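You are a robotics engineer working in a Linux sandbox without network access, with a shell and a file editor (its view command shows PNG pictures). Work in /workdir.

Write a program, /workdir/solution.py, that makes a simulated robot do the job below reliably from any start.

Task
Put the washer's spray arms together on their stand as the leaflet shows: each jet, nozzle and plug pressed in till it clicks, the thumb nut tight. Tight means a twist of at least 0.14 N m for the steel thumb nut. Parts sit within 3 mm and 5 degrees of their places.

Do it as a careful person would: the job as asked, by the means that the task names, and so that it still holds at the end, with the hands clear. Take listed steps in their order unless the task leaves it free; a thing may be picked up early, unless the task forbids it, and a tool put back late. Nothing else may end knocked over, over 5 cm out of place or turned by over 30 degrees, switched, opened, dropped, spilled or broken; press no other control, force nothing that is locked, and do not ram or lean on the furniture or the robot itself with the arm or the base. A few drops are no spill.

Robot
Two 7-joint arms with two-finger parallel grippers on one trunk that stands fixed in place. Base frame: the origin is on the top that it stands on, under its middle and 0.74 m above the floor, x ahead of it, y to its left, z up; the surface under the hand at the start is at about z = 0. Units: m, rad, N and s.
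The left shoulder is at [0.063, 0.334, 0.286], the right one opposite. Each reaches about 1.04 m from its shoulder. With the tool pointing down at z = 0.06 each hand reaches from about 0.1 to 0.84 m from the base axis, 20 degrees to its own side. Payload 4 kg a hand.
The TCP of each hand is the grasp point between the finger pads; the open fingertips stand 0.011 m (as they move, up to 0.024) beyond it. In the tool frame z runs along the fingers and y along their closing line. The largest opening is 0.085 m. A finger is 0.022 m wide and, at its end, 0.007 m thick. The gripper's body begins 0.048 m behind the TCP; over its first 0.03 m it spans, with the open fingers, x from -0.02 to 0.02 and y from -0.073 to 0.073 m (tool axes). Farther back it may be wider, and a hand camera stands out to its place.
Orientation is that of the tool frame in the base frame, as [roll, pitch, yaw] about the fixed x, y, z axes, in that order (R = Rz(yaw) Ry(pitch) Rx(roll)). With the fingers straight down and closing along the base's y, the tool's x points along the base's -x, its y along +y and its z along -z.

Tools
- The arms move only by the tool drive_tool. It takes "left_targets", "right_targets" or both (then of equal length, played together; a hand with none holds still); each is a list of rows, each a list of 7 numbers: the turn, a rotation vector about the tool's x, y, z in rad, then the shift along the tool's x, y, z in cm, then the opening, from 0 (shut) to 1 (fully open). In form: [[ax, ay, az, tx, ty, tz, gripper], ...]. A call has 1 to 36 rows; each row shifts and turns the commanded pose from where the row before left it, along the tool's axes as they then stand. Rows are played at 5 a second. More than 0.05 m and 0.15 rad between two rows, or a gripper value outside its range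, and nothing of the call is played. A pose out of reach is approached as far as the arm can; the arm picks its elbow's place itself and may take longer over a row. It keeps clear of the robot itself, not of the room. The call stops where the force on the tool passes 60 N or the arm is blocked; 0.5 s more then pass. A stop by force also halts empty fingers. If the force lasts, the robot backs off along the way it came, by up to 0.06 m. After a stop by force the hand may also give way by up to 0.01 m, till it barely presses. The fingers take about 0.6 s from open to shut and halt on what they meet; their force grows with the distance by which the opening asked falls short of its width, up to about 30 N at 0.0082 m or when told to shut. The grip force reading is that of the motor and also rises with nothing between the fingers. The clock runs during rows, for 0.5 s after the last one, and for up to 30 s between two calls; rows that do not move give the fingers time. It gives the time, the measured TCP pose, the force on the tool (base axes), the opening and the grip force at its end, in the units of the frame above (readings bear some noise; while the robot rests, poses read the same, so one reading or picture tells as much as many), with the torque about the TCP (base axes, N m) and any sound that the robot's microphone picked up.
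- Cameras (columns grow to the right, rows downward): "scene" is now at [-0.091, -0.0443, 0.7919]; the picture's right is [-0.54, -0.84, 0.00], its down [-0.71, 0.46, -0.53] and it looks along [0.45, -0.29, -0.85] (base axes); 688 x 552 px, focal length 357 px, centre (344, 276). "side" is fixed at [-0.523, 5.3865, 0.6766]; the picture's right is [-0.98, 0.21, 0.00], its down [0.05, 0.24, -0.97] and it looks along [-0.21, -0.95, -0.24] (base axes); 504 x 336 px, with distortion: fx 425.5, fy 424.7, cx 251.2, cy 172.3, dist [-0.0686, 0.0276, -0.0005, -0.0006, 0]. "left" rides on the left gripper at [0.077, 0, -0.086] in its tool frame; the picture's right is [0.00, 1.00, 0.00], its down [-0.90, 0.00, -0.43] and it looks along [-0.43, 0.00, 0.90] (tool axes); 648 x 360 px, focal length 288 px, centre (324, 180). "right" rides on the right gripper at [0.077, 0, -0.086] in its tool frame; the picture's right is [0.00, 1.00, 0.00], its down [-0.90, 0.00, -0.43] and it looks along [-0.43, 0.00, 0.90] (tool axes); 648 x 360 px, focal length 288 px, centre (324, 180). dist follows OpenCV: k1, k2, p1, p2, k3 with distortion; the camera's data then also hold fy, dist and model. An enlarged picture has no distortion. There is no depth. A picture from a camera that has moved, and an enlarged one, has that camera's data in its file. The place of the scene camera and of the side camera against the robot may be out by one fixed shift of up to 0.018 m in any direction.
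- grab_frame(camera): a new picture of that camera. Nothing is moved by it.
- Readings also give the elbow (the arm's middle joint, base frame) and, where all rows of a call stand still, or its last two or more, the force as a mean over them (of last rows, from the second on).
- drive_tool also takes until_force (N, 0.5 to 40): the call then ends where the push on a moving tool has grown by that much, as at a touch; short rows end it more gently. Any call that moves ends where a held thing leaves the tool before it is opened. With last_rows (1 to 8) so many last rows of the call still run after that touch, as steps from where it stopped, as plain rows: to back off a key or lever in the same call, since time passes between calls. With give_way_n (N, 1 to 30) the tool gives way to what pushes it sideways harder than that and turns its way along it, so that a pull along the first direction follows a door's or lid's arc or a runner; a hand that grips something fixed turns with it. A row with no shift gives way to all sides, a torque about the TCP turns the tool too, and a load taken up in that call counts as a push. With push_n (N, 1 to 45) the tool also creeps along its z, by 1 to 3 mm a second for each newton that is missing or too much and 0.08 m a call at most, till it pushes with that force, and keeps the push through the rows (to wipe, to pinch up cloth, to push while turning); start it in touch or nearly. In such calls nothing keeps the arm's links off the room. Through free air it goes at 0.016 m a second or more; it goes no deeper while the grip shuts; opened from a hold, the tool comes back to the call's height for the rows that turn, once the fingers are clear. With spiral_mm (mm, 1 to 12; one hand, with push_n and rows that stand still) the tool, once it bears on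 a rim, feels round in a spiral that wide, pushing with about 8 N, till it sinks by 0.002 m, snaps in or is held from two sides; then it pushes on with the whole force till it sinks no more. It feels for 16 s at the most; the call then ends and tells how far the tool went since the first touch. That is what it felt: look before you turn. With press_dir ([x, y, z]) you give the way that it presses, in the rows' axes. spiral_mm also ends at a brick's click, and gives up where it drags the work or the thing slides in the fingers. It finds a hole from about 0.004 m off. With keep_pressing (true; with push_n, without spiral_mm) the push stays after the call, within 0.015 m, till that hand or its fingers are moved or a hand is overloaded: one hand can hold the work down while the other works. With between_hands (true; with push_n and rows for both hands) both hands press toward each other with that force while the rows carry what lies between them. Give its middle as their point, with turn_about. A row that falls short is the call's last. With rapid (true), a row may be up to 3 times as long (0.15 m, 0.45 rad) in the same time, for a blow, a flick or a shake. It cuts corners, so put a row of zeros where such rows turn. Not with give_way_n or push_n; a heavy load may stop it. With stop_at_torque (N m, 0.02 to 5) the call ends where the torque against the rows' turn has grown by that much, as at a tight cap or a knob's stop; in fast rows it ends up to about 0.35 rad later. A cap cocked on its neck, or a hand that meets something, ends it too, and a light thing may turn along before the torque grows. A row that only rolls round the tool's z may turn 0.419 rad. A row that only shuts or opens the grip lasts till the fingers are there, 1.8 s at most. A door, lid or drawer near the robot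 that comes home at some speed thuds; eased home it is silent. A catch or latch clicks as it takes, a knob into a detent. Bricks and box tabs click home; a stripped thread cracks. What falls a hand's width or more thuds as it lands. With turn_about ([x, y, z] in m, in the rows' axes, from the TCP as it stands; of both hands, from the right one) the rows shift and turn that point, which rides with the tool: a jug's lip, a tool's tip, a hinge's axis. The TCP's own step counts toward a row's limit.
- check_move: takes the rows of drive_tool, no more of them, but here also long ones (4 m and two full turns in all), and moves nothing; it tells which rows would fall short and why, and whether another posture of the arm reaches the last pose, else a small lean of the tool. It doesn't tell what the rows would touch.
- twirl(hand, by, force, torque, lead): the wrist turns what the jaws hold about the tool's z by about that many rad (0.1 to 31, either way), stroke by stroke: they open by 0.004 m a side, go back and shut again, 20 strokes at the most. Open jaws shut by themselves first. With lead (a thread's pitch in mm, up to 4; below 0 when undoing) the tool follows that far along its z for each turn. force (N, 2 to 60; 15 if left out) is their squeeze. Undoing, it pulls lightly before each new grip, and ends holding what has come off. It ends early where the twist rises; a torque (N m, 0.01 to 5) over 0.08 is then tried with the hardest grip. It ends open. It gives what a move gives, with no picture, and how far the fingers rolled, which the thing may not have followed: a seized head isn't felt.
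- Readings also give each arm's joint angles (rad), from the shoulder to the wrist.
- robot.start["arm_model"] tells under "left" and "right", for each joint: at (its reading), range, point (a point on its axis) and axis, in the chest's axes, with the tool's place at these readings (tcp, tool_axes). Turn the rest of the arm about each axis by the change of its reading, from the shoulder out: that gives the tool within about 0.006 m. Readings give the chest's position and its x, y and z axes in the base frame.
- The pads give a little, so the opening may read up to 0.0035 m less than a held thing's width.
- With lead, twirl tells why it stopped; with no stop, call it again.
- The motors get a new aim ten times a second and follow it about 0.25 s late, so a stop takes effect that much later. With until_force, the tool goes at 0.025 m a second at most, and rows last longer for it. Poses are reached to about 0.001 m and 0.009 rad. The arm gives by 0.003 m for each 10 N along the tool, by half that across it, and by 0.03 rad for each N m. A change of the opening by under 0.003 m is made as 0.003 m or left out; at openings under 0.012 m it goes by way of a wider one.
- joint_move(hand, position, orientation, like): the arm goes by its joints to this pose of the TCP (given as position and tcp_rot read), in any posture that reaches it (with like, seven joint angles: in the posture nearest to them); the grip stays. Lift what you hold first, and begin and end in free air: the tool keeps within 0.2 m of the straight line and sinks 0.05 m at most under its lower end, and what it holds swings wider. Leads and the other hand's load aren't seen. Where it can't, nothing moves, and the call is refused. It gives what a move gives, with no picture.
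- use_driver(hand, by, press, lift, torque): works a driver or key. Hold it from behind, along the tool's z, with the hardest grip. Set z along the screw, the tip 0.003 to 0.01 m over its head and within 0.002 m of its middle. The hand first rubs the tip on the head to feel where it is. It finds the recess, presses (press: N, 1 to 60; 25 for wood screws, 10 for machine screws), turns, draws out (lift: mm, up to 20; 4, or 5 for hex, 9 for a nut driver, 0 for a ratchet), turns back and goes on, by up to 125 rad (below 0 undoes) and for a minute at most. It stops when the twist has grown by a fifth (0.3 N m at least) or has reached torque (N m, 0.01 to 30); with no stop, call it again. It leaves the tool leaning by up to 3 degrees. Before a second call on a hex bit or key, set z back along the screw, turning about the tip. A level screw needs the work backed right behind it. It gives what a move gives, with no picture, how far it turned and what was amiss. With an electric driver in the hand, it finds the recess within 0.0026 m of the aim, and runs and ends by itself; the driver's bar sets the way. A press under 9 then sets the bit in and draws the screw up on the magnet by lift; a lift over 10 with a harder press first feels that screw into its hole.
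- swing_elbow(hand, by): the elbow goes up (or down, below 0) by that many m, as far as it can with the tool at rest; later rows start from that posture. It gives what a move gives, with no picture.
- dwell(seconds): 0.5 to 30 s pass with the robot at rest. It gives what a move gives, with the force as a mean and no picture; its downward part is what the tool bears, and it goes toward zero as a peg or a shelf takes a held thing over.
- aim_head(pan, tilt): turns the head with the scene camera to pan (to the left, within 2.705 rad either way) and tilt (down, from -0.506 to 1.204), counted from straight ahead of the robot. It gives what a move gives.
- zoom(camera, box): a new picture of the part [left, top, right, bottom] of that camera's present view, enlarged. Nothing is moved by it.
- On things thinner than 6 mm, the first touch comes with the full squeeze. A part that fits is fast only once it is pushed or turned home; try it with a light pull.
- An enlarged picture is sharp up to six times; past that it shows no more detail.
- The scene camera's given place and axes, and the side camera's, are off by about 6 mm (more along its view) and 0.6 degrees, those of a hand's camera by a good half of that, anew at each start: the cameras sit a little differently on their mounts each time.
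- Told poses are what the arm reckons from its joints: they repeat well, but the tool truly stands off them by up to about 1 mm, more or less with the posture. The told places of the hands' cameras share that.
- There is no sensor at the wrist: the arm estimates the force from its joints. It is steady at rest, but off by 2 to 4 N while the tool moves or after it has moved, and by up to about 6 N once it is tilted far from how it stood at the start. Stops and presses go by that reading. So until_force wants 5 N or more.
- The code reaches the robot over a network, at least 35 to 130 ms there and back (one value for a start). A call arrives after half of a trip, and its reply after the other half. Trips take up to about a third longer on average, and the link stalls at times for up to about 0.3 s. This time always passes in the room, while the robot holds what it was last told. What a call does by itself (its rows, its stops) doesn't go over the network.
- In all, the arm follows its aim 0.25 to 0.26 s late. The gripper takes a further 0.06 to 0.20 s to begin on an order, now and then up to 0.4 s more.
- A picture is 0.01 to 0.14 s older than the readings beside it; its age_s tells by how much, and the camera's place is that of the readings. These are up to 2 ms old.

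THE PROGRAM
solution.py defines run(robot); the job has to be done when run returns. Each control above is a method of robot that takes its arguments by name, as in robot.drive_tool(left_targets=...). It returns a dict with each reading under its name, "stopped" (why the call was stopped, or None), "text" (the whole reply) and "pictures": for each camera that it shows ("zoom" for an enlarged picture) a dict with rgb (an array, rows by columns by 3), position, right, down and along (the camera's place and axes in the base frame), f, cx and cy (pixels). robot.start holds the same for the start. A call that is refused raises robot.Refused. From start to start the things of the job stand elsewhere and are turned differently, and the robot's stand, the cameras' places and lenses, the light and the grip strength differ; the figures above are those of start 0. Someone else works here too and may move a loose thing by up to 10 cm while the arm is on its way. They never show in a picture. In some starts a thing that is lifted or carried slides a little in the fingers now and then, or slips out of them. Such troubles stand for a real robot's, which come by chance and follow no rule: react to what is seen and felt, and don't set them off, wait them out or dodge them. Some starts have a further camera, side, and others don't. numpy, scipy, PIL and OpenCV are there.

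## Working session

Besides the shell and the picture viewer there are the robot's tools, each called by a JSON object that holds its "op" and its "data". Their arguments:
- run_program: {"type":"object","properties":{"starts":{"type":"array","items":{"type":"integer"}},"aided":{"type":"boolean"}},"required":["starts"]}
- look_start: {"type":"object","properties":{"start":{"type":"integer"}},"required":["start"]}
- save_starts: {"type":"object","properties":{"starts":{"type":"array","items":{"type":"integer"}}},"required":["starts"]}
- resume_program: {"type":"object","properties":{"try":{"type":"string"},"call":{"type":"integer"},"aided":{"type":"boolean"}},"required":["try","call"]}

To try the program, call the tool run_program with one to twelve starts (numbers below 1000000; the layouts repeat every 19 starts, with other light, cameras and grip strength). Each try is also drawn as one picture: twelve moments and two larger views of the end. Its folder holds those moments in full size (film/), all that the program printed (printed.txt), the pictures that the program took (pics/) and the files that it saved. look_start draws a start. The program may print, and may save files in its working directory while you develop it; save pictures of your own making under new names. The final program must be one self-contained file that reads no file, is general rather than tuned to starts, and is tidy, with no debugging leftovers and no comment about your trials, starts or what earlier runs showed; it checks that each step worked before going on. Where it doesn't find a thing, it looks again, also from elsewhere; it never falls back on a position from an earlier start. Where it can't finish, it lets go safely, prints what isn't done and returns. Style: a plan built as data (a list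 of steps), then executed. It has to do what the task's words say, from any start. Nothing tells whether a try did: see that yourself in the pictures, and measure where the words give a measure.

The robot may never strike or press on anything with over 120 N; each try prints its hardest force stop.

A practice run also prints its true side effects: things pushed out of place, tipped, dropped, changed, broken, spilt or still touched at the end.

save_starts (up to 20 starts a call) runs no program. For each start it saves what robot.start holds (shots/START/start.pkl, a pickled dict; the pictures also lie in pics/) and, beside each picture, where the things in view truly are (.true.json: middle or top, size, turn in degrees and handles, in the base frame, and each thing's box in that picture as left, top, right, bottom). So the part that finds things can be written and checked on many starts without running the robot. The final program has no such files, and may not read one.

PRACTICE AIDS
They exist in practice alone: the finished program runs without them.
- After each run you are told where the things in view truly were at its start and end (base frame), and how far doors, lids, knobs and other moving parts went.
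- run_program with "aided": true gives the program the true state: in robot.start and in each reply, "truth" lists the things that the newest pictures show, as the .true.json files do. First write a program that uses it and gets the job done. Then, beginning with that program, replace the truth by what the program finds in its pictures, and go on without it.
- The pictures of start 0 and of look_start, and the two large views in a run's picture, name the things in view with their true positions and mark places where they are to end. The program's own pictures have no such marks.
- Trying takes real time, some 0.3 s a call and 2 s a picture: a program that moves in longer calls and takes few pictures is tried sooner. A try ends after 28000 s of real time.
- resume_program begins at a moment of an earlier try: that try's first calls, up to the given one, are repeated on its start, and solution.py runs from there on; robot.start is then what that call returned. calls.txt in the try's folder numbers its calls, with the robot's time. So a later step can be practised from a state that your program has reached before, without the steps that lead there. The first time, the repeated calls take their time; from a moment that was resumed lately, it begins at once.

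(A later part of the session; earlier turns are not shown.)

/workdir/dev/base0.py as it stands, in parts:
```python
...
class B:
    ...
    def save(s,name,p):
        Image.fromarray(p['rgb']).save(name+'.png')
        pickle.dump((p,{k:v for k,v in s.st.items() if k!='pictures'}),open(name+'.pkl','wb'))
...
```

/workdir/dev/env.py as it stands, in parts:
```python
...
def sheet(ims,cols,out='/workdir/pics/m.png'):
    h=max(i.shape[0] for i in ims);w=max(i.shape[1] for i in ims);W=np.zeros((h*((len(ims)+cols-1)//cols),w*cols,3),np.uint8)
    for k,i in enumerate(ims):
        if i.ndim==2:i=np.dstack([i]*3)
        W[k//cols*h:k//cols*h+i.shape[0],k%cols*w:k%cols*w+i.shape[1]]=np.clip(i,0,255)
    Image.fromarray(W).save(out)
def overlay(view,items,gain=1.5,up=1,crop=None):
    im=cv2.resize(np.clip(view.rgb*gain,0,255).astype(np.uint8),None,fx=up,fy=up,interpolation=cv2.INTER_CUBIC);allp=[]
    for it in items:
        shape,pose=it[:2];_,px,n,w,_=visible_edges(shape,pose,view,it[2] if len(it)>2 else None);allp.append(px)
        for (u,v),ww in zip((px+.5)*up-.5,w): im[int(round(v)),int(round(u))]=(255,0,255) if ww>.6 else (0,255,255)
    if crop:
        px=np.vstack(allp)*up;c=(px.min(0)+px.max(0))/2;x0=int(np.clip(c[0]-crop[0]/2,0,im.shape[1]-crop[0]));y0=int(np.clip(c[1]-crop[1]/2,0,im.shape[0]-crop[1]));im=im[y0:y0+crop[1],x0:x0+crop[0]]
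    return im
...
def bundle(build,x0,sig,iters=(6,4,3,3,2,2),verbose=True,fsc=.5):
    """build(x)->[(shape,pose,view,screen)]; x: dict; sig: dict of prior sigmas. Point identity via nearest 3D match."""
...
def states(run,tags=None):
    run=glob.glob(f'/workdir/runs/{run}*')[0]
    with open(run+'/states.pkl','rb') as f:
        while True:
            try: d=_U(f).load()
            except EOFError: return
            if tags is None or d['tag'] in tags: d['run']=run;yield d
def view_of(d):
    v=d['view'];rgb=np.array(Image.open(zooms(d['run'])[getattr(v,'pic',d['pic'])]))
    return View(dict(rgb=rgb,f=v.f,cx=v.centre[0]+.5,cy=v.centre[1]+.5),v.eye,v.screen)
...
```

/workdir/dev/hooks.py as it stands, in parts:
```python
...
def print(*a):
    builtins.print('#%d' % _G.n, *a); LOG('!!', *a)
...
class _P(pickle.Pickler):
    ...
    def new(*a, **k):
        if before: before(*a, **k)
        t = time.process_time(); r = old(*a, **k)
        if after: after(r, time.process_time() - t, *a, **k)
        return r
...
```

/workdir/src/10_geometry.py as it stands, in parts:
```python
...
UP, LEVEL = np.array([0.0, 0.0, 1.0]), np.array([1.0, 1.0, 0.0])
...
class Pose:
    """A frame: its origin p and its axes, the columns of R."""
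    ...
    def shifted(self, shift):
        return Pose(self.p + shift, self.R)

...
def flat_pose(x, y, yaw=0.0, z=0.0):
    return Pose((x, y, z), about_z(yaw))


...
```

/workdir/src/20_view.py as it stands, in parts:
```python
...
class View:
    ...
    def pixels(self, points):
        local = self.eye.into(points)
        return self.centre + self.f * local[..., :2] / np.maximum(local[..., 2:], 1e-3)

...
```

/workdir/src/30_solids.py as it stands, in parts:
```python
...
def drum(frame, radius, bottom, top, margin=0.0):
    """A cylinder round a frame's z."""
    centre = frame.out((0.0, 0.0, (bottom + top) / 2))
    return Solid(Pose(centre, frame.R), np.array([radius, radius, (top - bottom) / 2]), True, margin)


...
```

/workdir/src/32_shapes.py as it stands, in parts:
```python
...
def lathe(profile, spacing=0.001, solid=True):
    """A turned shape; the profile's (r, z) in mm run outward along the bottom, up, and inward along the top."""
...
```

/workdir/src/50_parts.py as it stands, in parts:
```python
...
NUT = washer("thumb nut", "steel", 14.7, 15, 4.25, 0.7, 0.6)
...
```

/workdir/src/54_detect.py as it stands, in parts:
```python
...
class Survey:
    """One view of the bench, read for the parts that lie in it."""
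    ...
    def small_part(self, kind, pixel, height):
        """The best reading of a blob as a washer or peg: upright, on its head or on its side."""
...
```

View /workdir/pics/m.png

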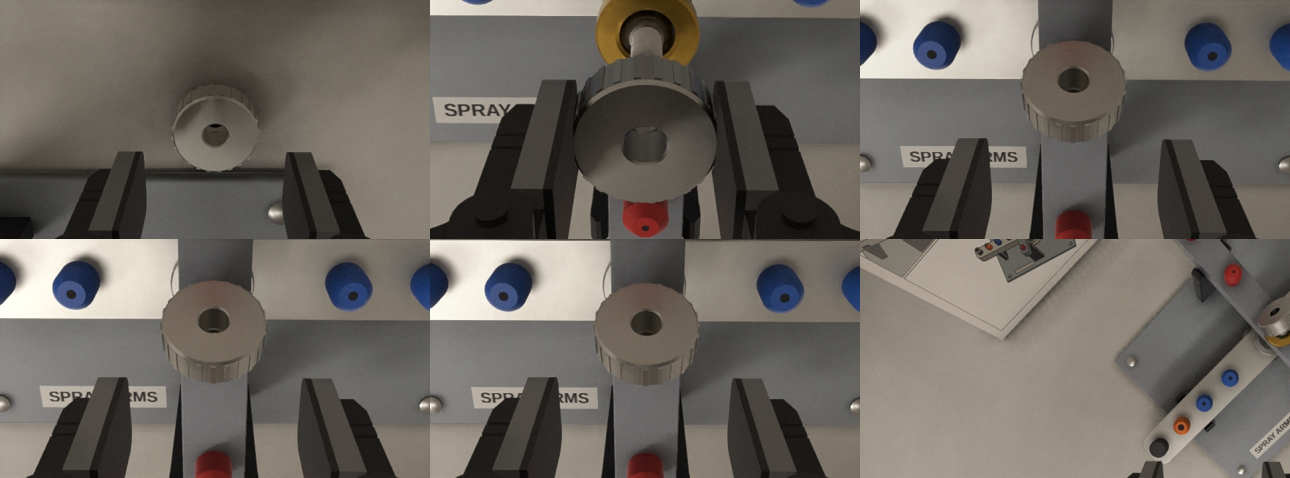

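```bash
cd /workdir && cat src/74_gauges.py src/34_fit.py src/32_shapes.py | grep -v '^$' | head -260; python3 - <<'E'
exec(open('dev/env.py').read())
ims=[]
for run in ('038_start6','038_start2'):
    D=[d for d in states(run,('hold','seated')) if (d['arm'].held.kind if d['tag']=='hold' else d['seat'].kind) is NUT]
    for d in (D[0],D[-1]):
        v=view_of(d)
        pose=d['arm'].pose*d['result'].pose if d['tag']=='hold' else d['result'][0].pose
        ims.append(overlay(v,[(NUT.shape,pose)],gain=1.5,up=2,crop=(600,600)))
sheet(ims,2)
E
```

```text
# ---------------------------------------------------------------- measuring at the stand
TOPPLED = 0.72
def measure_hold(arm, view, screen=()):
    """How the held part truly lies between the fingers."""
    held = arm.held
    screen = finger_solids(arm.width) + palm_solids(arm.width) + moved(screen, arm.pose.inverse())
    own = view.seen_from(arm.pose, Solids(screen))
    pads = Pose((0.0, 0.0, fingertip(arm.width) - 0.008))
    pitches = np.linspace(-0.09, 0.09, 7) if held.kind.form == "bar" else np.linspace(-0.4, 0.4, 9)
    poses = [pads * Pose(R=about_y(pitch)) * pads.inverse() * held.pose for pitch in pitches]
    starts = [held.pose] + scan(held.kind.shape, poses, [own], (0.006, 0.0, 0.006), 0.0008, count=3)
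    skew, size_doubt = (0.05, 0.04) if held.kind.form == "peg" else (0.01, 0.01)
    twists = freedom((0.0012, 0.0004, 0.0012), (skew, 0.1, skew))
    return best_fit(held.kind.shape, starts, [own], twists, None, (12, 8, 5, 3, 2), held.pose, size_doubt)
def measure_seat(bench, view, seat):
    """Where a view shows a seat: by the arm that has the hole, or by the stand and what sits on its spindle."""
    if seat.kind.form == "peg":
        last = max(number for number, thing in enumerate(bench.fitted) if thing.kind.form == "bar")
        marks = bench.fitted[last:]
        twists = freedom((0.001, 0.001, 0.0007), (0.003, 0.003, 0.01))
    else:
        marks = [thing for thing in bench.fitted if thing.kind.form == "washer"][-1:]
        twists = freedom((0.0015, 0.0015, 0.0007), (0.002, 0.002, 0.005))
    frame = Pose(seat.pose.p)
    shapes = [thing.kind.shape.at(frame.inverse() * thing.pose) for thing in marks]
    others = solids_of(thing for thing in bench.fitted + bench.loose if thing not in marks)
    if seat.kind.form == "peg":
        others += moved(STAND.solids, bench.stand)
    else:
        shapes.append(STAND.at(frame.inverse() * bench.stand))
    shape, screen = sum(shapes[1:], shapes[0]), Solids(others)
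    starts = [frame] + scan(shape, [frame], [view], (0.004, 0.004, 0.0), 0.0008, screen, count=2)
    result = best_fit(shape, starts, [view], twists, screen, prior=frame)
    return result._replace(pose=result.pose * frame.inverse() * seat.pose)
def measure_seated(bench, view, seat, most):
    """A part on its spindle or in its hole, no more than `most` over its seat; the seat; and the height between."""
    covered = copy.copy(view)
    covered.screen = Solids(view.screen.members + seat.solids() + moved(seat.solids(), Pose(most * UP / 2)))
    shown = measure_seat(bench, covered, seat).pose
    screen = Solids(moved(STAND.solids, bench.stand) + solids_of(bench.fitted + bench.loose))
    starts = scan(seat.kind.shape, [shown.raised(most / 2)], [view], (0, 0, most / 2 + 0.001), 0.0006, screen, count=3)
    result = best_fit(seat.kind.shape, starts, [view], freedom((0.0004, 0.0004, 0.002), (0.03, 0.03, 0.01)), screen)
    ends = [(side * seat.kind.half_length * (seat.kind.form == "bar"), 0.0, 0.0) for side in (1, -1)]
    return result, shown, float(shown.into(result.pose.out(ends))[:, 2].max())
def measure_toppled(view, seat):
    """A peg that has keeled over in the mouth of its hole."""
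    lift = seat.kind.radius * math.sin(TOPPLED)
    leaning = Pose((0.001 + lift * math.tan(TOPPLED), 0.0, lift), about_y(TOPPLED))
    starts = scan(seat.kind.shape, [seat.pose * flat_pose(0, 0, yaw) * leaning for yaw in YAWS], [view],
                  (0.003, 0.003, 0.0), 0.0008, count=4)
    return best_fit(seat.kind.shape, starts, [view], freedom((0.001, 0.001, 0.0005), (0.1, 0.1, 0.1)))
# ---------------------------------------------------------------- fitting shapes to pictures
Fit = namedtuple("Fit", "pose support seen state")
def freedom(shift, rotation=(0.0, 0.0, 0.0), axes=np.eye(3)):
    """How far a pose may be off along and about three axes, as the columns of a matrix of twists."""
    twists = np.zeros((6, 6))
    twists[:3, :3], twists[3:, 3:] = axes * shift, axes * rotation
    return twists
def twisted(pose, twist):
    return Pose(pose.p + twist[:3], turn(twist[3:]) @ pose.R)
def visible_edges(shape, pose, view, screen):
    """The edge points in a view: their places, pixels, normals in the picture and weights; and the share in view."""
    points, tangents, weights = shape.edges(pose.into(view.eye.p))
    points = pose.out(points)
    pixels = view.pixels(points)
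    runs = view.pixels(points + 0.0005 * tangents @ pose.R.T) - pixels
    keep = view.holds(pixels, 3.0) & (view.eye.into(points)[:, 2] > 0.02)
    for solids in (view.screen, screen):
        if solids is not None and keep.any():
            keep[keep] = ~solids.hide(view.eye.p, points[keep] + 0.001 * unit(view.eye.p - points[keep]))
    lengths = np.linalg.norm(runs, axis=1) * np.maximum(view.eye.into(points)[:, 2], 0.02) / view.f / 0.0005
    weights = weights * np.minimum(lengths, 1.0)
    normals = unit(runs[keep])[:, ::-1] * (1.0, -1.0)
    return points[keep], pixels[keep], normals, weights[keep], weights[keep].sum() / (weights.sum() + 1e-9)
def edge_candidates(view, pixels, normals, reach):
    """Offsets along each normal at which the colour changes sharply, and how much each counts (0 to 1)."""
    offsets = np.arange(-reach - 2.0, reach + 3.0)
    middles = pixels[:, None] + offsets[:, None] * normals[:, None]
    along = normals[:, None, ::-1] * (1.0, -1.0)
    profiles = sum(view.sample(view.smooth, middles + k * along) for k in (-1.5, 0.0, 1.5)) / 3
    slopes = np.linalg.norm(profiles[:, 2:] - profiles[:, :-2], axis=2) / 2
    before, here, after = slopes[:, :-2], slopes[:, 1:-1], slopes[:, 2:]
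    is_peak = (here >= before) & (here > after)
    places = offsets[2:-2] + 0.5 * (before - after) / np.minimum(before - 2 * here + after, -1e-6) * is_peak
    strengths = here ** 4 / (here ** 4 + view.faint ** 4) * is_peak
    return places, strengths * np.sqrt(here / (ndimage.maximum_filter1d(here, 9, axis=1) + 1e-6))
def fit(sights, pose, twists, screen=None, start=None, reaches=(8, 4, 3, 2)):
    """The pose near `pose` in which the shapes lie best on their views' edges; `sights` pairs shapes and views.
    Also tells the share of the edges that were found, the share that was in view and how much of each twist it took."""
    now = start or pose
    state = np.linalg.lstsq(twists, np.concatenate([now.p - pose.p, turn_of(now.R @ pose.R.T)]), rcond=None)[0]
    for reach in reaches:
        rows, seen = [], 0.0
        for shape, view in sights:
            points, pixels, normals, weights, share = visible_edges(shape, now, view, screen)
            seen = max(seen, share)
            if len(points) < 4:
                continue
            motions = twists[:3].T[:, None] + np.cross(twists[3:].T[:, None], points - now.p)
            slopes = np.einsum("kni,ni->nk", view.pixels(points + 0.01 * motions) - pixels, normals) / 0.01
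            noise = math.hypot(0.4, 0.00006 / view.pixel_size(points.mean(0)))
            rows.append((slopes, *edge_candidates(view, pixels, normals, reach), weights,
                         np.full(len(points), noise), np.full(len(points), 1 / (1 + weights.sum() / 60))))
        if not rows:
            return Fit(now, 0.0, 0.0, state)
        slopes, places, strengths, weights, noise, thinning = (np.concatenate(column) for column in zip(*rows))
        step, every = np.zeros(len(state)), np.arange(len(slopes))
        for width in np.geomspace(0.6 * reach, 0.3 * reach, 4):
            misses = places - (slopes @ step)[:, None]
            merits = strengths * np.exp(-0.5 * (misses / np.maximum(width, 1.5 * noise)[:, None]) ** 2)
            best = merits.argmax(1)
            trust = merits[every, best] * weights * thinning / noise ** 2
            knowledge = slopes.T @ (slopes * trust[:, None]) + np.eye(len(state))
            step = np.linalg.solve(knowledge, slopes.T @ (trust * places[every, best]) - state)
        state += step
        now = twisted(pose, twists @ state)
    support = float(merits[every, best] @ weights / weights.sum())
    return Fit(now, support, seen, state)
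def lattice(reach, step, axes=np.eye(3)):
    """Shifts on a grid that reaches so far along each of three axes."""
    ticks_along = [step * np.arange(-math.floor(r / step + 0.5), math.floor(r / step + 0.5) + 1) for r in reach]
    return np.stack(np.meshgrid(*ticks_along), -1).reshape(-1, 3) @ axes.T
def scan(shape, poses, views, reach, step, screen=None, axes=np.eye(3), count=1):
    """The few of the poses, each shifted over a grid, whose edges agree best with the views', best first."""
    shifts, found = lattice(reach, step, axes), []
    for pose in poses:
        scores, total = np.zeros(len(shifts)), 1e-9
        for view in views:
            points, _, normals, weights, _ = visible_edges(shape, pose, view, screen)
            if len(points) < 4:
                continue
            stride = math.ceil(len(points) / 200)
            points, normals, weights = points[::stride], normals[::stride], stride * weights[::stride]
            field, scale = view.edge_field(step / view.pixel_size(points.mean(0)))
            pixels = (view.pixels(points + shifts[:, None]) + 0.5) * scale - 0.5
            doubled = np.column_stack([normals[:, 0] ** 2 - normals[:, 1] ** 2, 2 * normals[:, 0] * normals[:, 1]])
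            scores += np.einsum("kni,ni->k", view.sample(field, pixels, cv2.BORDER_CONSTANT), doubled * weights[:, None])
            total += weights.sum()
        for _ in range(count):
            best = scores.argmax()
            found.append((scores[best] / total, pose.shifted(shifts[best])))
            scores[np.linalg.norm(shifts - shifts[best], axis=1) < 2.5 * step] = -1e9
    return [pose for _, pose in sorted(found, key=lambda entry: -entry[0])[:count]]
def best_fit(shape, starts, views, twists, screen=None, reaches=(6, 4, 3, 2), prior=None, size_doubt=0.007):
    """The best supported of the fits from several starts; each is its own prior unless one is given.
    How large a shape looks tells little of its distance, so a shift along the line of sight is fitted and left out."""
    sights, fits = [(shape, view) for view in views], []
    for start in starts:
        blur = np.concatenate([size_doubt * (start.p - views[0].eye.p), np.zeros(3)])
        result = fit(sights, prior or start, np.column_stack([twists, blur]), screen, start, reaches)
        fits.append(result._replace(pose=result.pose.shifted(-blur[:3] * result.state[-1])))
    return max(fits, key=lambda result: result.support * math.sqrt(min(result.seen, 0.5))
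               * math.exp(-0.02 * result.state @ result.state if prior else 0.0))
# ---------------------------------------------------------------- shapes, as the edges that a camera sees
class Shape:
    """Creases (point, tangent and the normals of the two faces that meet there), cones round upright axes
    (x, y, r0, z0, r1, z1) and solids that stand in for the body where it hides things."""
    def __init__(self, creases=(), cones=(), solids=(), spacing=0.001):
        self.creases = np.array(creases, float).reshape(-1, 4, 3)
        self.cones, self.solids, self.spacing = list(cones), list(solids), spacing
    def __add__(self, other):
        return Shape(np.vstack([self.creases, other.creases]), self.cones + other.cones,
                     self.solids + other.solids, min(self.spacing, other.spacing))
    def at(self, frame):
        creases = self.creases @ frame.R.T
        creases[:, 0] += frame.p
        cones = [(*frame.out((x, y, 0.0))[:2], r0, z0 + frame.p[2], r1, z1 + frame.p[2])
                 for x, y, r0, z0, r1, z1 in self.cones]
        return Shape(creases, cones, moved(self.solids, frame), self.spacing)
    def edges(self, eye):
        """Points, tangents and weights of the edges that show from `eye`."""
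        points, tangents, first, second = self.creases.transpose(1, 0, 2)
        sight = unit(eye - points)
        facing = np.sort([np.sum(sight * first, 1), np.sum(sight * second, 1)], axis=0)
        weights = np.where(facing[0] < 0, 1.0, 0.7 * np.minimum(1 - np.sum(first * second, 1), 1.0))
        found = [np.column_stack([points, tangents, weights])[facing[1] > 0.02]]
        for x, y, r0, z0, r1, z1 in self.cones:
            level, length = math.hypot(eye[0] - x, eye[1] - y), math.hypot(r1 - r0, z1 - z0)
            cosine = (r0 + (r1 - r0) * (eye[2] - z0) / (z1 - z0)) / max(level, 1e-9)
            if abs(cosine) < 0.95:
                steps = ticks(length, self.spacing)[:, None]
                for side in (1, -1):
                    outward = heading(math.atan2(eye[1] - y, eye[0] - x) + side * math.acos(cosine))
                    a, b = (x, y, z0) + r0 * outward, (x, y, z1) + r1 * outward
                    found.append(np.hstack([a + steps * (b - a), np.tile([*unit(b - a), 1.0], (len(steps), 1))]))
        found = np.vstack(found)
        if self.solids:
            lifted = found[:, :3] + 0.0005 * unit(eye - found[:, :3])
            found = found[~Solids(self.solids).hide(eye, lifted, -0.0003)]
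        return found[:, :3], found[:, 3:6], found[:, 6]
def ticks(length, spacing):
    """The middles of equal pieces of a length, as shares of it."""
    count = max(1, round(length / spacing))
    return (np.arange(count) + 0.5) / count
def lathe(profile, spacing=0.001, solid=True):
    """A turned shape; the profile's (r, z) in mm run outward along the bottom, up, and inward along the top."""
    profile = np.array(profile, float) / 1000
    runs = unit(np.diff(profile, axis=0))
    creases, cones, solids = [], [], []
    for (r, z), before, after in zip(profile[1:-1], runs[:-1], runs[1:]):
        if before[0] * after[1] - before[1] * after[0] > 0.2:
            for angle in 2 * math.pi * ticks(2 * math.pi * r, min(spacing, r / 2.5)):
                outward = heading(angle)
                creases.append([r * outward + z * UP, heading(angle + math.pi / 2),
                                before[1] * outward - before[0] * UP, after[1] * outward - after[0] * UP])
    for (r0, z0), (r1, z1) in zip(profile, profile[1:]):
        if z1 > z0:
            cones.append((0.0, 0.0, r0, z0, r1, z1))
            solids.append(drum(Pose(), min(r0, r1), z0, z1))
    return Shape(creases, cones, solids if solid else (), spacing)
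def bore(x, y, z, radius, spacing=0.001):
    """The rim of a hole in a level face; sizes in mm."""
    rim = lathe([(radius + 1, z), (radius, z), (radius, z - 1)], spacing)
    return rim.at(Pose((x / 1000, y / 1000, 0.0)))
def line(a, b, spacing=0.001, first=UP, second=-UP):
    """A straight crease between two points in mm; without normals it shows from every side."""
    a, b = np.array(a, float) / 1000, np.array(b, float) / 1000
    steps = ticks(np.linalg.norm(b - a), spacing)
    return Shape([[a + step * (b - a), unit(b - a), first, second] for step in steps], spacing=spacing)
def prism(corners, bottom, top, spacing=0.003, chamfer=0.0):
    """The edges of an upright prism over corners in mm that run anticlockwise."""
    corners = np.array([(x, y, 0.0) for x, y in corners])
    runs = np.roll(corners, -1, axis=0) - corners
    outwards = unit(np.cross(runs, UP))
    shape = Shape(spacing=spacing)
    for corner, run, outward, before in zip(corners, runs, outwards, np.roll(outwards, 1, axis=0)):
        faces = [(0.0, bottom, -UP, outward), (0.0, top, outward, UP)]
        if chamfer:
            low, high = unit(outward - UP), unit(outward + UP)
            faces = [(0.0, bottom + chamfer, low, outward), (0.0, top - chamfer, outward, high), (chamfer, top, high, UP)]
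        for inset, z, first, second in faces:
            start = corner - inset * outward + z * UP
            shape += line(start, start + run, spacing, first, second)
        if np.cross(before, outward)[2] > 0.6:
            shape += line(corner + bottom * UP, corner + top * UP, spacing, before, outward)
    return shape
def rounded(length, width, radius, pieces=5):
    """The corners of a rectangle with rounded corners, anticlockwise."""
    return [(sx * (length / 2 - radius) + radius * math.cos(a), sy * (width / 2 - radius) + radius * math.sin(a))
            for quarter, (sx, sy) in enumerate(((1, 1), (-1, 1), (-1, -1), (1, -1)))
            for a in (quarter + np.linspace(0, 1, pieces + 1)) * math.pi / 2]
```

View /workdir/pics/m.png

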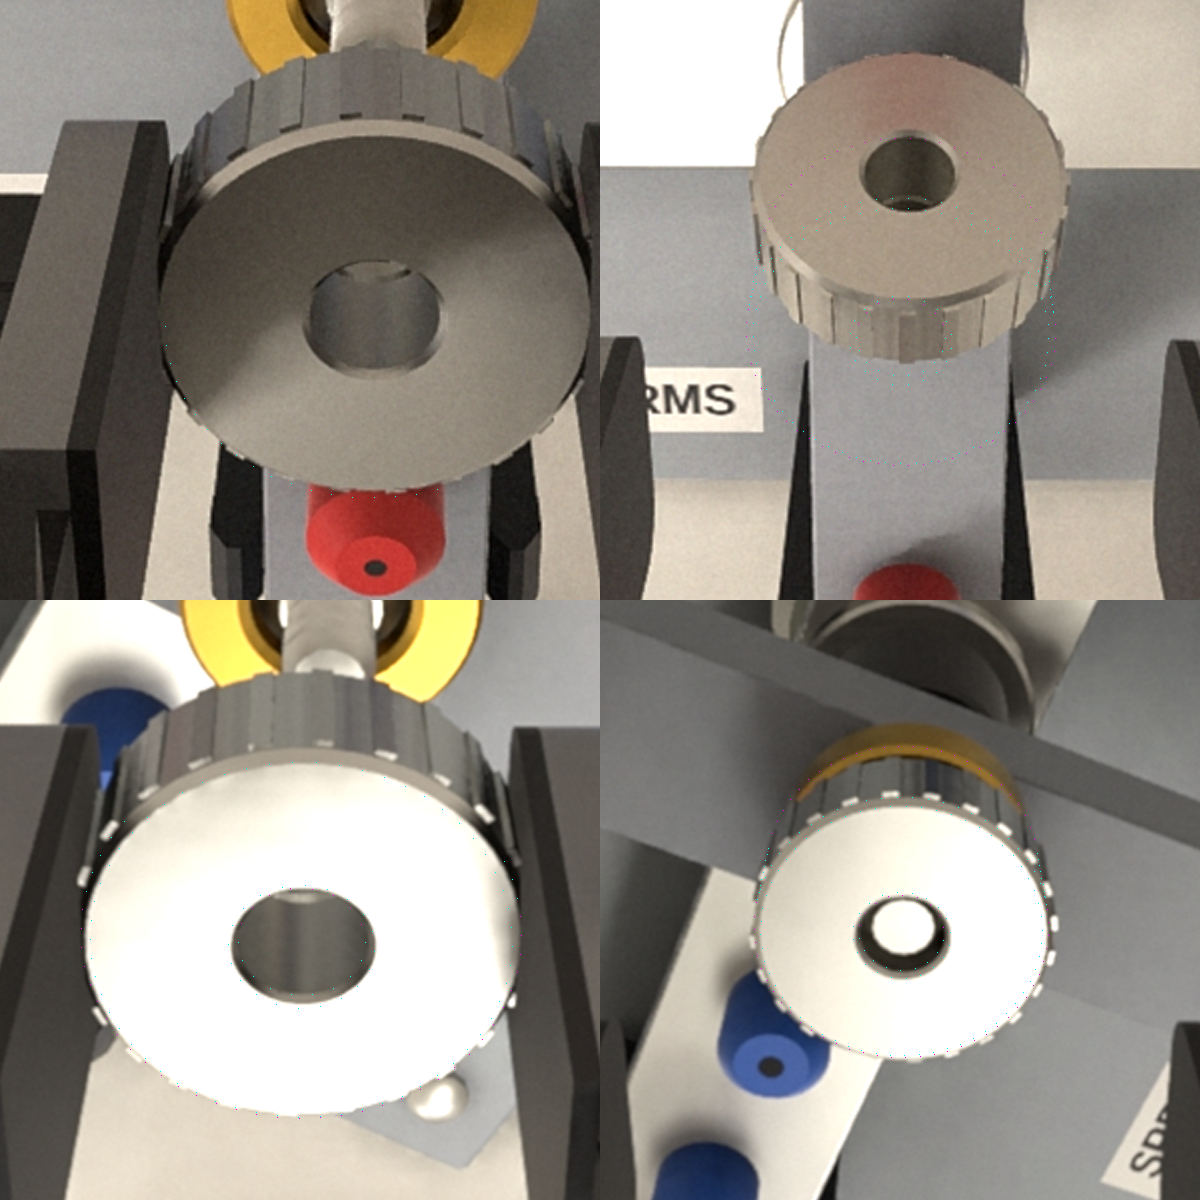

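```bash
cd /workdir && cat > /tmp/nut.py <<'E'
exec(open('dev/env.py').read())
def nshape(x):
    R,h,c,r,ci,rib=x['R'],x['h'],x['c'],x['r'],x['ci'],x['rib']
    s=lathe([(r,0),(R-c,0),(R,c),(R,h-c),(R-c,h),(r+ci,h),(r,h-ci),(r,0)],0.001)
    s.solids=[drum(Pose(),R/1000,0,(h-ci)/1000)]
    return s
items=[]
for run in ('038_start1','038_start2','038_start6'):
    for d in states(run,('survey','seated')):
        if d['tag']=='survey' and d['focus'] is not None and d['focus'].kind is NUT:
            v=view_of(d); S=Survey(v,d['bench']); t=S.small_part(NUT,v.pixels(d['focus'].middle+.007*UP),.015)
            if t.merit>.4: items.append((v,flat_pose(*t.pose.p[:2],0),run))
        elif d['tag']=='seated' and d['seat'].kind is NUT and abs(d['result'][2])<.002:
            items.append((view_of(d),flat_pose(*d['result'][0].pose.p[:2],0,d['result'][1].p[2]),run))
print(len(items))
x=dict(R=15.,h=16.,c=.8,r=4.25,ci=.5,rib=.3);sig=dict(R=.5,c=.3,r=.3,ci=.3,h=float(sys.argv[1]))
for i in range(len(items)):
    for c in 'xy': x['_%d%s'%(i,c)]=0.;sig['_%d%s'%(i,c)]=1.
    x['_%dz'%i]=0.;sig['_%dz'%i]=.5
def build(x):
    s=nshape(x)
    return [(s,p.shifted(np.array([x['_%d%s'%(i,c)] for c in 'xyz'])/1000),v,None) for i,(v,p,_) in enumerate(items)]
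x=bundle(build,x,sig,iters=(6,4,3,3,2,2,2))
print([round(x['_%dz'%i],2) for i in range(len(items))])
sheet([overlay(v,[(s,p)],gain=1.2,up=2,crop=(400,400)) for s,p,v,_ in build(x)],3)
E
python3 /tmp/nut.py 1; python3 /tmp/nut.py 0.01
```

```text
6
R=14.26(0.03) c=0.00(0.03) r=4.76(0.03) ci=0.02(0.05) h=15.56(0.10) | rms 0.28 sup 0.81
[np.float64(-0.24), np.float64(-0.24), np.float64(0.2), np.float64(0.01), np.float64(0.5), np.float64(-0.34)]
6
R=14.20(0.02) c=0.04(0.04) r=4.75(0.03) ci=0.04(0.05) h=16.00(0.01) | rms 0.28 sup 0.80
[np.float64(-0.01), np.float64(-0.08), np.float64(0.33), np.float64(0.03), np.float64(0.45), np.float64(-0.27)]
```

View /workdir/pics/m.png

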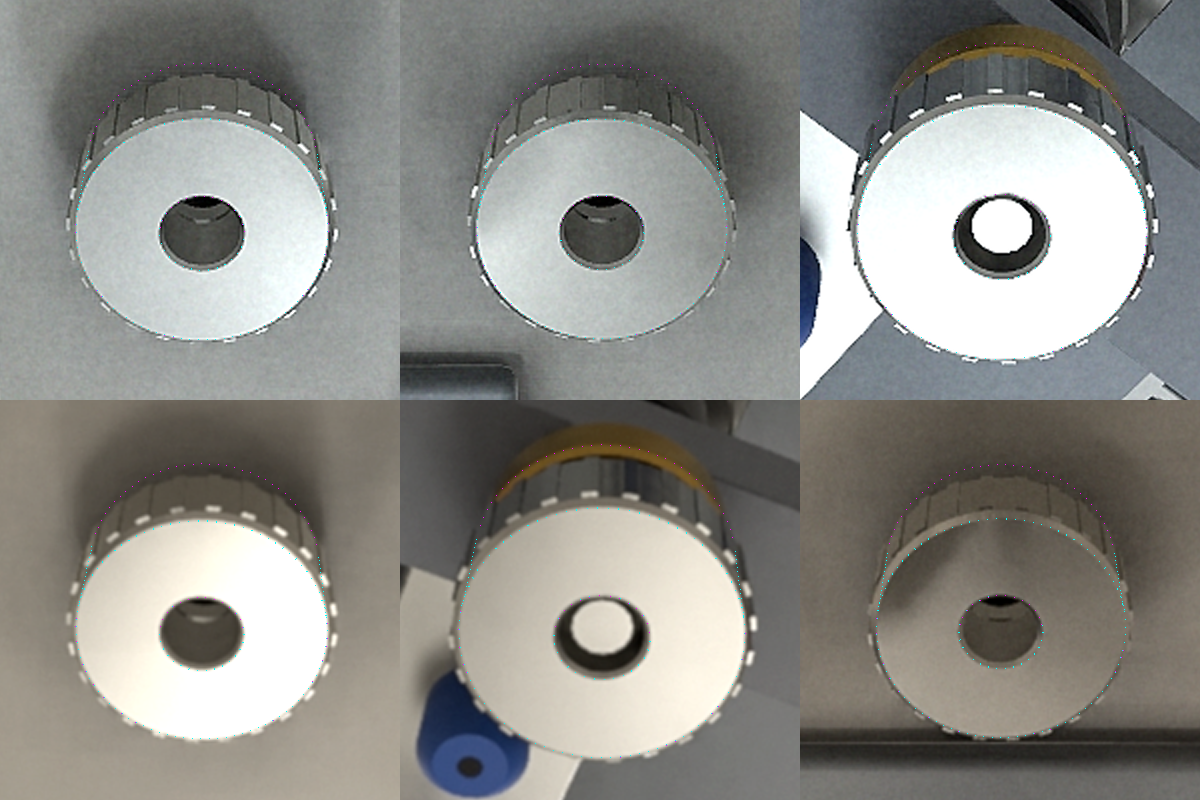

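```bash
cd /workdir && python3 - <<'E'
import re
s=open('/tmp/nut.py').read()
s=s.replace("s=lathe([(r,0),(R-c,0),(R,c),(R,h-c),(R-c,h),(r+ci,h),(r,h-ci),(r,0)],0.001)","b=x['b'];s=lathe([(r,b),(R+rib,b),(R+rib,h-c-.5),(R,h-c),(R-c,h),(r+ci,h),(r,h-ci),(r,b)],0.001)")
s=s.replace("s.solids=[drum(Pose(),R/1000,0,(h-ci)/1000)]","s.solids=[drum(Pose(),R/1000,b/1000,(h-c)/1000)]")
s=s.replace("x=dict(R=15.,h=16.,c=.8,r=4.25,ci=.5,rib=.3);sig=dict(R=.5,c=.3,r=.3,ci=.3,h=float(sys.argv[1]))","x=dict(R=15.,h=16.,c=.8,r=4.3,ci=.45,rib=.15,b=float(sys.argv[1]));sig=dict(R=.1,c=.1,r=.05,ci=.1,b=2.)")
s=s.replace("iters=(6,4,3,3,2,2,2)","iters=(3,3,2,2,2)")
open('/tmp/nut2.py','w').write(s)
E
python3 /tmp/nut2.py 3; python3 /tmp/nut2.py 5;  python3 /tmp/nut2.py 4; python3 - <<'E'
from PIL import Image
import numpy as np
im=Image.open('/workdir/runs/038_start6/leaflet.png');print(im.size)
m=Image.open('/workdir/pics/m.png').resize((900,600));W=Image.new('RGB',(900+im.size[0],max(600,im.size[1])));W.paste(m,(0,0));W.paste(im,(900,0));W.save('/workdir/pics/m.png')
E
```

```text
6
R=14.82(0.03) c=0.70(0.03) r=4.37(0.03) ci=0.44(0.05) b=2.95(0.12) | rms 0.43 sup 0.65
[np.float64(-0.19), np.float64(-0.24), np.float64(-0.41), np.float64(0.14), np.float64(0.47), np.float64(-0.31)]
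6
R=14.81(0.03) c=0.68(0.03) r=4.38(0.03) ci=0.43(0.05) b=6.14(0.11) | rms 0.41 sup 0.70
[np.float64(-0.36), np.float64(-0.34), np.float64(0.07), np.float64(0.07), np.float64(0.45), np.float64(-0.43)]
6
R=14.82(0.03) c=0.67(0.03) r=4.38(0.03) ci=0.44(0.05) b=6.06(0.11) | rms 0.41 sup 0.76
[np.float64(-0.46), np.float64(-0.4), np.float64(0.24), np.float64(0.01), np.float64(0.4), np.float64(-0.41)]
(688, 552)
```

View /workdir/pics/m.png

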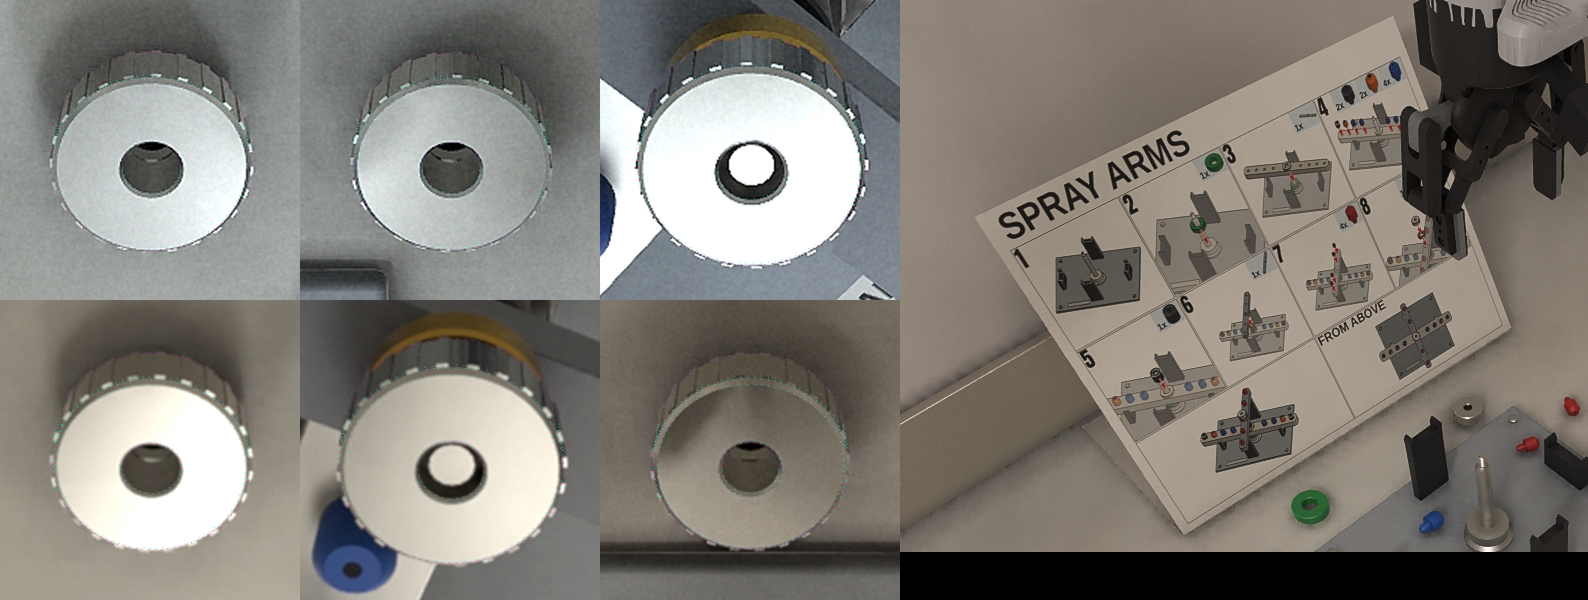

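```bash
cd /workdir && cat src/60_arm.py src/42_router.py | grep -v '^$'
```

```text
# ---------------------------------------------------------------- one arm
FRAME = np.array([648.0, 360.0])
FOCAL_LENGTH = 288.0
class Setback(Exception):
    """A step did not work this time."""
class Refusal(Setback):
    """The robot did not take a call."""
class Arm:
    """One arm with its hand and camera: plans its ways, drives it and keeps its readings."""
    def __init__(self, robot, side, readings):
        self.robot, self.side, self.readings = robot, side, readings
        chest = Pose(readings["chest position"], np.transpose(readings["chest axes"]))
        self.chain = Chain(readings["arm_model"][side], chest)
        self.foot = drum(Pose((*self.chain.points[0][:2], 0.0)), 0.052, 0.0, self.chain.shoulder[2] + 0.06, 0.006)
        self.mount, self.is_calibrated = CAMERA_MOUNT, False
        self.aim, self.drift = self.measured(), np.zeros(3)
        self.grip = self.opening = self.width
        self.held = None
        self.clicks = 0
        self.bench = self.other = self.home = None
        self.note_camera(readings["pictures"].get(side))
    # readings
    def reading(self, name):
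        return self.readings[f"{self.side}_{name}"]
    def measured(self):
        return Pose(self.reading("position"), Rotation.from_euler("xyz", self.reading("tcp_rot")).as_matrix())
    @property
    def pose(self):
        """Where the tool is, in the frame in which the pictures are measured."""
        return self.aim.shifted(self.drift)
    @property
    def joints(self):
        return np.array(self.reading("joint angles"))
    @property
    def width(self):
        return self.reading("gripper_width")
    @property
    def force(self):
        return np.array(self.reading("force"))
    def call(self, control, **arguments):
        try:
            reply = getattr(self.robot, control)(**arguments)
        except self.robot.Refused as refusal:
            raise Refusal(f"{control} was refused: {refusal}") from refusal
        self.readings.update((key, value) for key, value in reply.items() if key != "pictures")
        self.clicks += bool(re.search("heard:.*(snap|click)", reply["text"]))
        return reply
    # pictures
    def note_camera(self, picture):
        """The tool's pose as a picture's camera tells it, which is steadier than the tool's own reading."""
        if picture is None:
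            return None
        tool = told_pose(picture) * CAMERA_MOUNT.inverse()
        if np.linalg.norm(tool.p - self.aim.p) < 0.005:
            self.drift = tool.p - self.aim.p
        return tool
    def picture(self, box):
        return self.call("zoom", camera=self.side, box=[float(edge) for edge in box])["pictures"]["zoom"]
    def calibrate(self):
        """Find the camera's true place on the hand from the finger pads, wide open and half open."""
        pictures = []
        for opening, box in ((WIDEST, (130, 190, 518, 360)), (0.04, (216, 185, 432, 305))):
            self.set_grip(opening)
            pictures.append((self.picture(box), self.width))
        mount, support = camera_mount(pictures)
        if support > 0.75:
            self.mount, self.is_calibrated = mount, True
    def screen(self):
        """What the robot and its load hide from this hand's camera."""
        hand = finger_solids(self.width) + palm_solids(self.width) + (self.held.solids() if self.held else [])
        return Solids(moved(hand, self.pose) + self.link_solids() + [self.foot, self.other.foot] + self.other.body())
    def look(self, box):
        picture = self.picture(box)
        return View(picture, self.note_camera(picture) * self.mount, self.screen())
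    def frame_pixels(self, pose, points):
        """Where points show in the camera's whole picture with the tool at a pose."""
        local = (pose * self.mount).into(points)
        return FRAME / 2 + FOCAL_LENGTH * local[:, :2] / np.maximum(local[:, 2:], 1e-3)
    def look_at(self, points, border):
        """An enlarged view of the points and of a border round them."""
        points = np.reshape(points, (-1, 3))
        around = (points[:, None] + border * np.vstack([self.pose.R.T, -self.pose.R.T])).reshape(-1, 3)
        pixels = np.clip(self.frame_pixels(self.pose, around), 0.0, FRAME)
        size = FRAME * np.clip((np.ptp(pixels, axis=0) / FRAME).max(), 1 / 6, 1.0)
        corner = np.clip((pixels.min(0) + pixels.max(0) - size) / 2, 0.0, FRAME - size)
        return self.look((*corner, *(corner + size)))
    # room
    def link_solids(self, pose=None):
        """The arm's links as they stand, or as they would with the tool at a pose."""
        links = self.chain.links(self.joints if pose is None else self.chain.posture(pose))[1]
        return [rod(a - 0.03 * unit(b - a), b + 0.03 * unit(b - a), radius) for a, b, radius in links]
    def body(self, pose=None):
        hand = finger_solids(self.width) + palm_solids(self.width) + wrist_solids()
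        return moved(hand, pose or self.pose) + self.link_solids(pose)
    def obstacles(self, extra=(), other_at=None):
        """What the hand, and what the arm's links, have to keep off."""
        shared = self.bench.solids() + list(extra) + [self.other.foot] + moved(self.other.body(other_at), Pose(), 0.015)
        return Solids(shared + [self.foot]), Solids(shared)
    def ease(self, pose, solids):
        """How far the joints are from their ends at a pose, in rad; below zero where the arm cannot take it."""
        joints = self.chain.posture(pose)
        slack = self.chain.slack(joints)
        if slack > 0 and solids.clearance(*link_balls(self.chain.links(joints)[1])) < 0.012:
            return -1.0
        return slack
    # motion
    def rows(self, poses):
        rows, last = [], self.pose
        for pose in poses:
            step = last.inverse() * pose
            rows.append([float(x) for x in (*turn_of(step.R), *(100 * step.p), min(1.0, self.grip / WIDEST))])
            last = pose
        return rows
    def drive(self, poses, **options):
        """Play poses as rows. Tells why the arm stopped short, or None."""
        for first in range(0, len(poses), 36):
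            some = poses[first:first + 36]
            reply = self.call("drive_tool", **{f"{self.side}_targets": self.rows(some)}, **options)
            self.aim = some[-1].shifted(-self.drift)
            stopped = reply["stopped"] or ("out of reach" if "out of reach" in reply["text"] else None)
            if stopped:
                self.resume()
                return stopped
        return None
    def resume(self):
        """Take up the tool's pose after a call that ended somewhere else than its rows."""
        measured = self.measured()
        self.aim = Pose(measured.p, measured.R if self.aim.apart(measured)[1] > 0.012 else self.aim.R)
    def move(self, poses):
        stopped = self.drive(poses)
        if stopped:
            raise Setback(f"the {self.side} arm was stopped: {stopped}")
    def slide(self, goal, step=0.045):
        self.move(straight(self.pose, goal, step))
    def feel(self, goal, force, step=0.004):
        """Go straight to a goal, or as far as to a touch. Tells how far short of the goal the tool is."""
        self.drive(straight(self.pose, goal, step), until_force=force)
        return float(np.linalg.norm(self.measured().p + self.drift - goal.p))
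    def bear_down(self, point, course, steering):
        """Push a point of the tool down step by step, and yield how far it has sunk and the force that it meets.
        `course` tells from the way gone under load, and from the load, how far aside the point is to be; what the arm
        yields sideways is made up for, and `steering` is the share of a miss that each step corrects."""
        start, origin, rest = self.pose, self.measured().out(point), self.force[2]
        give, trim = self.chain.give(self.joints, point)[:, 2], np.zeros(3)
        down = touch = 0.0
        while down < 0.06:
            gone, load = self.measured().out(point) - origin, max(self.force[2] - rest, 0.0)
            yield -gone[2], load
            touch = gone[2] if load < 2 else touch
            aside = course(touch - gone[2], load)
            trim = np.clip(trim + steering * (aside - gone) * (load > 2), -0.003, 0.003)
            down += 0.001 + 1.5 * give[2] * (load > 1.5)
            self.slide(start.shifted((aside + trim - give * load) * LEVEL - down * UP))
    @contextlib.contextmanager
    def under_load(self):
        """While the arm yields to a load, take the tool to be where it is measured, not where it is told to be."""
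        aim, drift = self.aim, self.drift
        self.aim = Pose(self.measured().p, aim.R)
        try:
            yield
        finally:
            self.aim, self.drift = aim, drift
        self.grip = opening
        self.move([self.pose])
        self.opening = max(self.width, opening)
    def swing(self, way):
        """Go by the joints from stop to stop, in shorter legs where one is refused. Tells whether the tool arrived."""
        stops = way[::-1]
        while stops:
            pose, joints = stops.pop()
            aim = pose.shifted(-self.drift)
            try:
                reply = self.call("joint_move", hand=self.side, position=aim.p.tolist(), like=joints.tolist(),
                                  orientation=Rotation.from_matrix(aim.R).as_euler("xyz").tolist())
            except Refusal:
                if np.abs(joints - self.joints).max() < 0.6:
                    return False
                halfway = (joints + self.joints) / 2
                stops += [(pose, joints), (self.chain.forward(halfway)[0], halfway)]
                continue
            self.aim = aim
            if reply["stopped"]:
                self.resume()
                raise Setback(f"the {self.side} arm was stopped: {reply['stopped']}")
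        return True
    def travel(self, goal, opening=None, extra=()):
        """Go to a goal by a safe way, with the fingers at `opening`. False if there is no such way."""
        if opening is not None and self.opening > opening:
            self.set_grip(opening)
        router = Router(self.chain, self.opening, self.held, *self.obstacles(extra))
        if router.is_straight(self.joints, self.pose, goal):
            self.slide(goal)
        else:
            start, ways = self.aim, itertools.islice(router.ways(self.joints, self.pose, goal), 4)
            if not any(self.aim is start and self.swing(way) for way in ways):
                return False
        if opening is not None and self.grip < opening:
            self.set_grip(opening)
        return True
    def can_slide(self, goal):
        reply = self.call("check_move", **{f"{self.side}_targets": self.rows(straight(self.pose, goal))})
        return "fall short" not in reply["text"]
    def take_bench(self, bench):
        """Note the bench, and choose a home: a high pose beside the work, as far out as the walls allow."""
        self.bench, shoulder, furniture = bench, self.chain.shoulder, Solids(bench.furniture())
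        for bearing in math.copysign(1, shoulder[1]) * np.linspace(1.3, -0.2, 7):
            self.home = Pose(shoulder + 0.29 * heading(bearing), tool_axes(bearing)).at_height(0.39)
            if hand_gap(self.home, WIDEST, furniture) > 0.025:
                break
    @property
    def is_parked(self):
        return self.pose.is_near(self.home, 0.02, 0.2)
    def park(self):
        return self.is_parked or self.travel(self.home)
    def take_turn(self):
        """Have the other arm make room."""
        if not (self.other.park() or (self.park() and self.other.park())):
            raise Setback(f"the {self.other.side} arm finds no way out of the work")
# ---------------------------------------------------------------- finding a way for an arm
WAY_GAP, WAY_HEIGHT = 0.012, 0.05
def hand_gap(pose, opening, solids, load=None):
    """The least gap between the hand with its load and the solids, or the table under all but the fingers."""
    clusters = hand_balls(round(opening * 1000)) + ([] if load is None else [(load.points, 0.0)])
    gap = min(pose.out(points)[:, 2].min() - radius for points, radius in clusters[1:])
    for points, radius in clusters:
        if gap < 0:
            break
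        gap = min(gap, solids.clearance(pose.out(points), radius))
    return gap
class Router:
    """Finds ways, as stops between which all joints turn evenly, on which arm, hand and load keep in the clear."""
    def __init__(self, chain, opening, load, for_hand, for_links):
        self.chain, self.opening, self.load, self.for_hand, self.for_links = chain, opening, load, for_hand, for_links
        self.lowest = np.vstack([hand_balls(round(opening * 1000))[0][0]] + ([load.points] if load else []))
    def gap(self, pose):
        return hand_gap(pose, self.opening, self.for_hand, self.load)
    def room(self, joints):
        """The tool's pose in a posture; and the gaps round the hand, under it and round the links."""
        tool, links = self.chain.links(joints)
        return tool, np.array([self.gap(tool), tool.out(self.lowest)[:, 2].min(),
                               self.for_links.clearance(*link_balls(links))])
    def is_straight(self, joints, start, goal):
        """Whether the tool may simply go straight to a goal close by."""
        posture = self.chain.posture(goal)
        if posture is None or np.abs(posture - joints).max() > 0.6 or not start.is_near(goal, 0.06, 0.6):
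            return False
        least = min(0.004, self.gap(start) - 0.0005, self.gap(goal) - 0.0005)
        return all(self.gap(pose) >= least for pose in straight(start, goal, 0.006, 0.04))
    def is_free(self, first, last):
        """Whether there is room between two postures: near them as much as they have, and more farther on."""
        tools = [self.chain.forward(first + share * (last - first))[0] for share in np.linspace(0, 1, 5)]
        length = sum(np.dot(a.apart(b), (1.0, 0.2)) for a, b in zip(tools, tools[1:]))
        ends = [self.room(first), self.room(last)]
        shares = (1 - np.cos(math.pi * ticks(length + 0.05, 0.014))) / 2
        for share in itertools.chain(*(shares[k::4] for k in (2, 0, 1, 3))):
            tool, gaps = self.room(first + share * (last - first))
            needs = [room - 0.001 + np.linalg.norm(tool.p - end.p) * np.array([0.06, 0.3, 0.0]) for end, room in ends]
            if np.any(gaps < np.min(needs + [(WAY_GAP, WAY_HEIGHT, WAY_GAP)], axis=0)):
                return False
        return True
    def stops(self, poses):
        """Those of the poses at which the arm may stop on its way, each with its posture."""
        postures = [(pose, self.chain.posture(pose)) for pose in poses]
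        return [(pose, joints) for pose, joints in postures
                if self.chain.slack(joints) > 0.12 and self.room(joints)[1].min() > 0.003]
    def stops_over(self, pose):
        inward = unit(self.chain.shoulder - pose.p) * LEVEL
        return self.stops([pose.raised(height) for height in (0.035, 0.08, 0.14, 0.22)]
                          + [pose.shifted(-0.08 * pose.R[:, 2]), pose.shifted(0.1 * UP + 0.08 * inward)])
    def stops_between(self, first, last):
        """Stops with the fingers down, high over the bench."""
        poses = []
        for share, roll_share, (radius, height) in itertools.product(
                (0.0, 0.5, 1.0), (0.0, 1.0), ((0.45, 0.22), (0.3, 0.3), (0.45, 0.38))):
            bearing = self.chain.sense * (first[0] + share * (last[0] - first[0]))
            roll = self.chain.sense * (first[6] + roll_share * (last[6] - first[6]))
            poses.append(Pose(self.chain.shoulder + radius * heading(bearing), tool_axes(bearing + roll)).at_height(height))
        return self.stops(poses)
    def ways(self, joints, start, goal):
        """Ways from a posture, in which the tool is at `start`, to a goal; the quickest first."""
        first, last = (start, joints), (goal, self.chain.posture(goal))
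        if last[1] is None or self.gap(goal) < 0:
            return
        choices = [[[]] + [[stop] for stop in stops] for stops in (
            self.stops_over(start), self.stops_between(joints, last[1]), self.stops_over(goal))]
        ways = [list(zip([first, *up, *across, *down], [*up, *across, *down, last]))
                for up, across, down in itertools.product(*choices)]
        verdicts = {}
        for way in sorted(ways, key=lambda legs: sum(0.3 + np.abs(b[1] - a[1]).max() for a, b in legs)):
            for a, b in sorted(way, key=lambda leg: verdicts.get((leg[0][0], leg[1][0]), 0.5)):
                if (a[0], b[0]) not in verdicts:
                    verdicts[a[0], b[0]] = self.is_free(a[1], b[1])
                if not verdicts[a[0], b[0]]:
                    break
            else:
                yield [stop for a, b in way for stop in self.pieces(a[1], b[1]) + [b]]
    def pieces(self, first, last):
        """Stops that part a long swing, so that the tool never strays far from a straight line."""
        for count in itertools.count(1):
            postures = np.linspace(first, last, 2 * count + 1)
            tools = [self.chain.forward(joints)[0] for joints in postures]
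            strays = np.array([b.p - (a.p + c.p) / 2 for a, b, c in zip(tools[::2], tools[1::2], tools[2::2])])
            if np.linalg.norm(strays, axis=1).max() < 0.15 and strays[:, 2].min() > -0.035:
                return list(zip(tools, postures))[2:-1:2]
```

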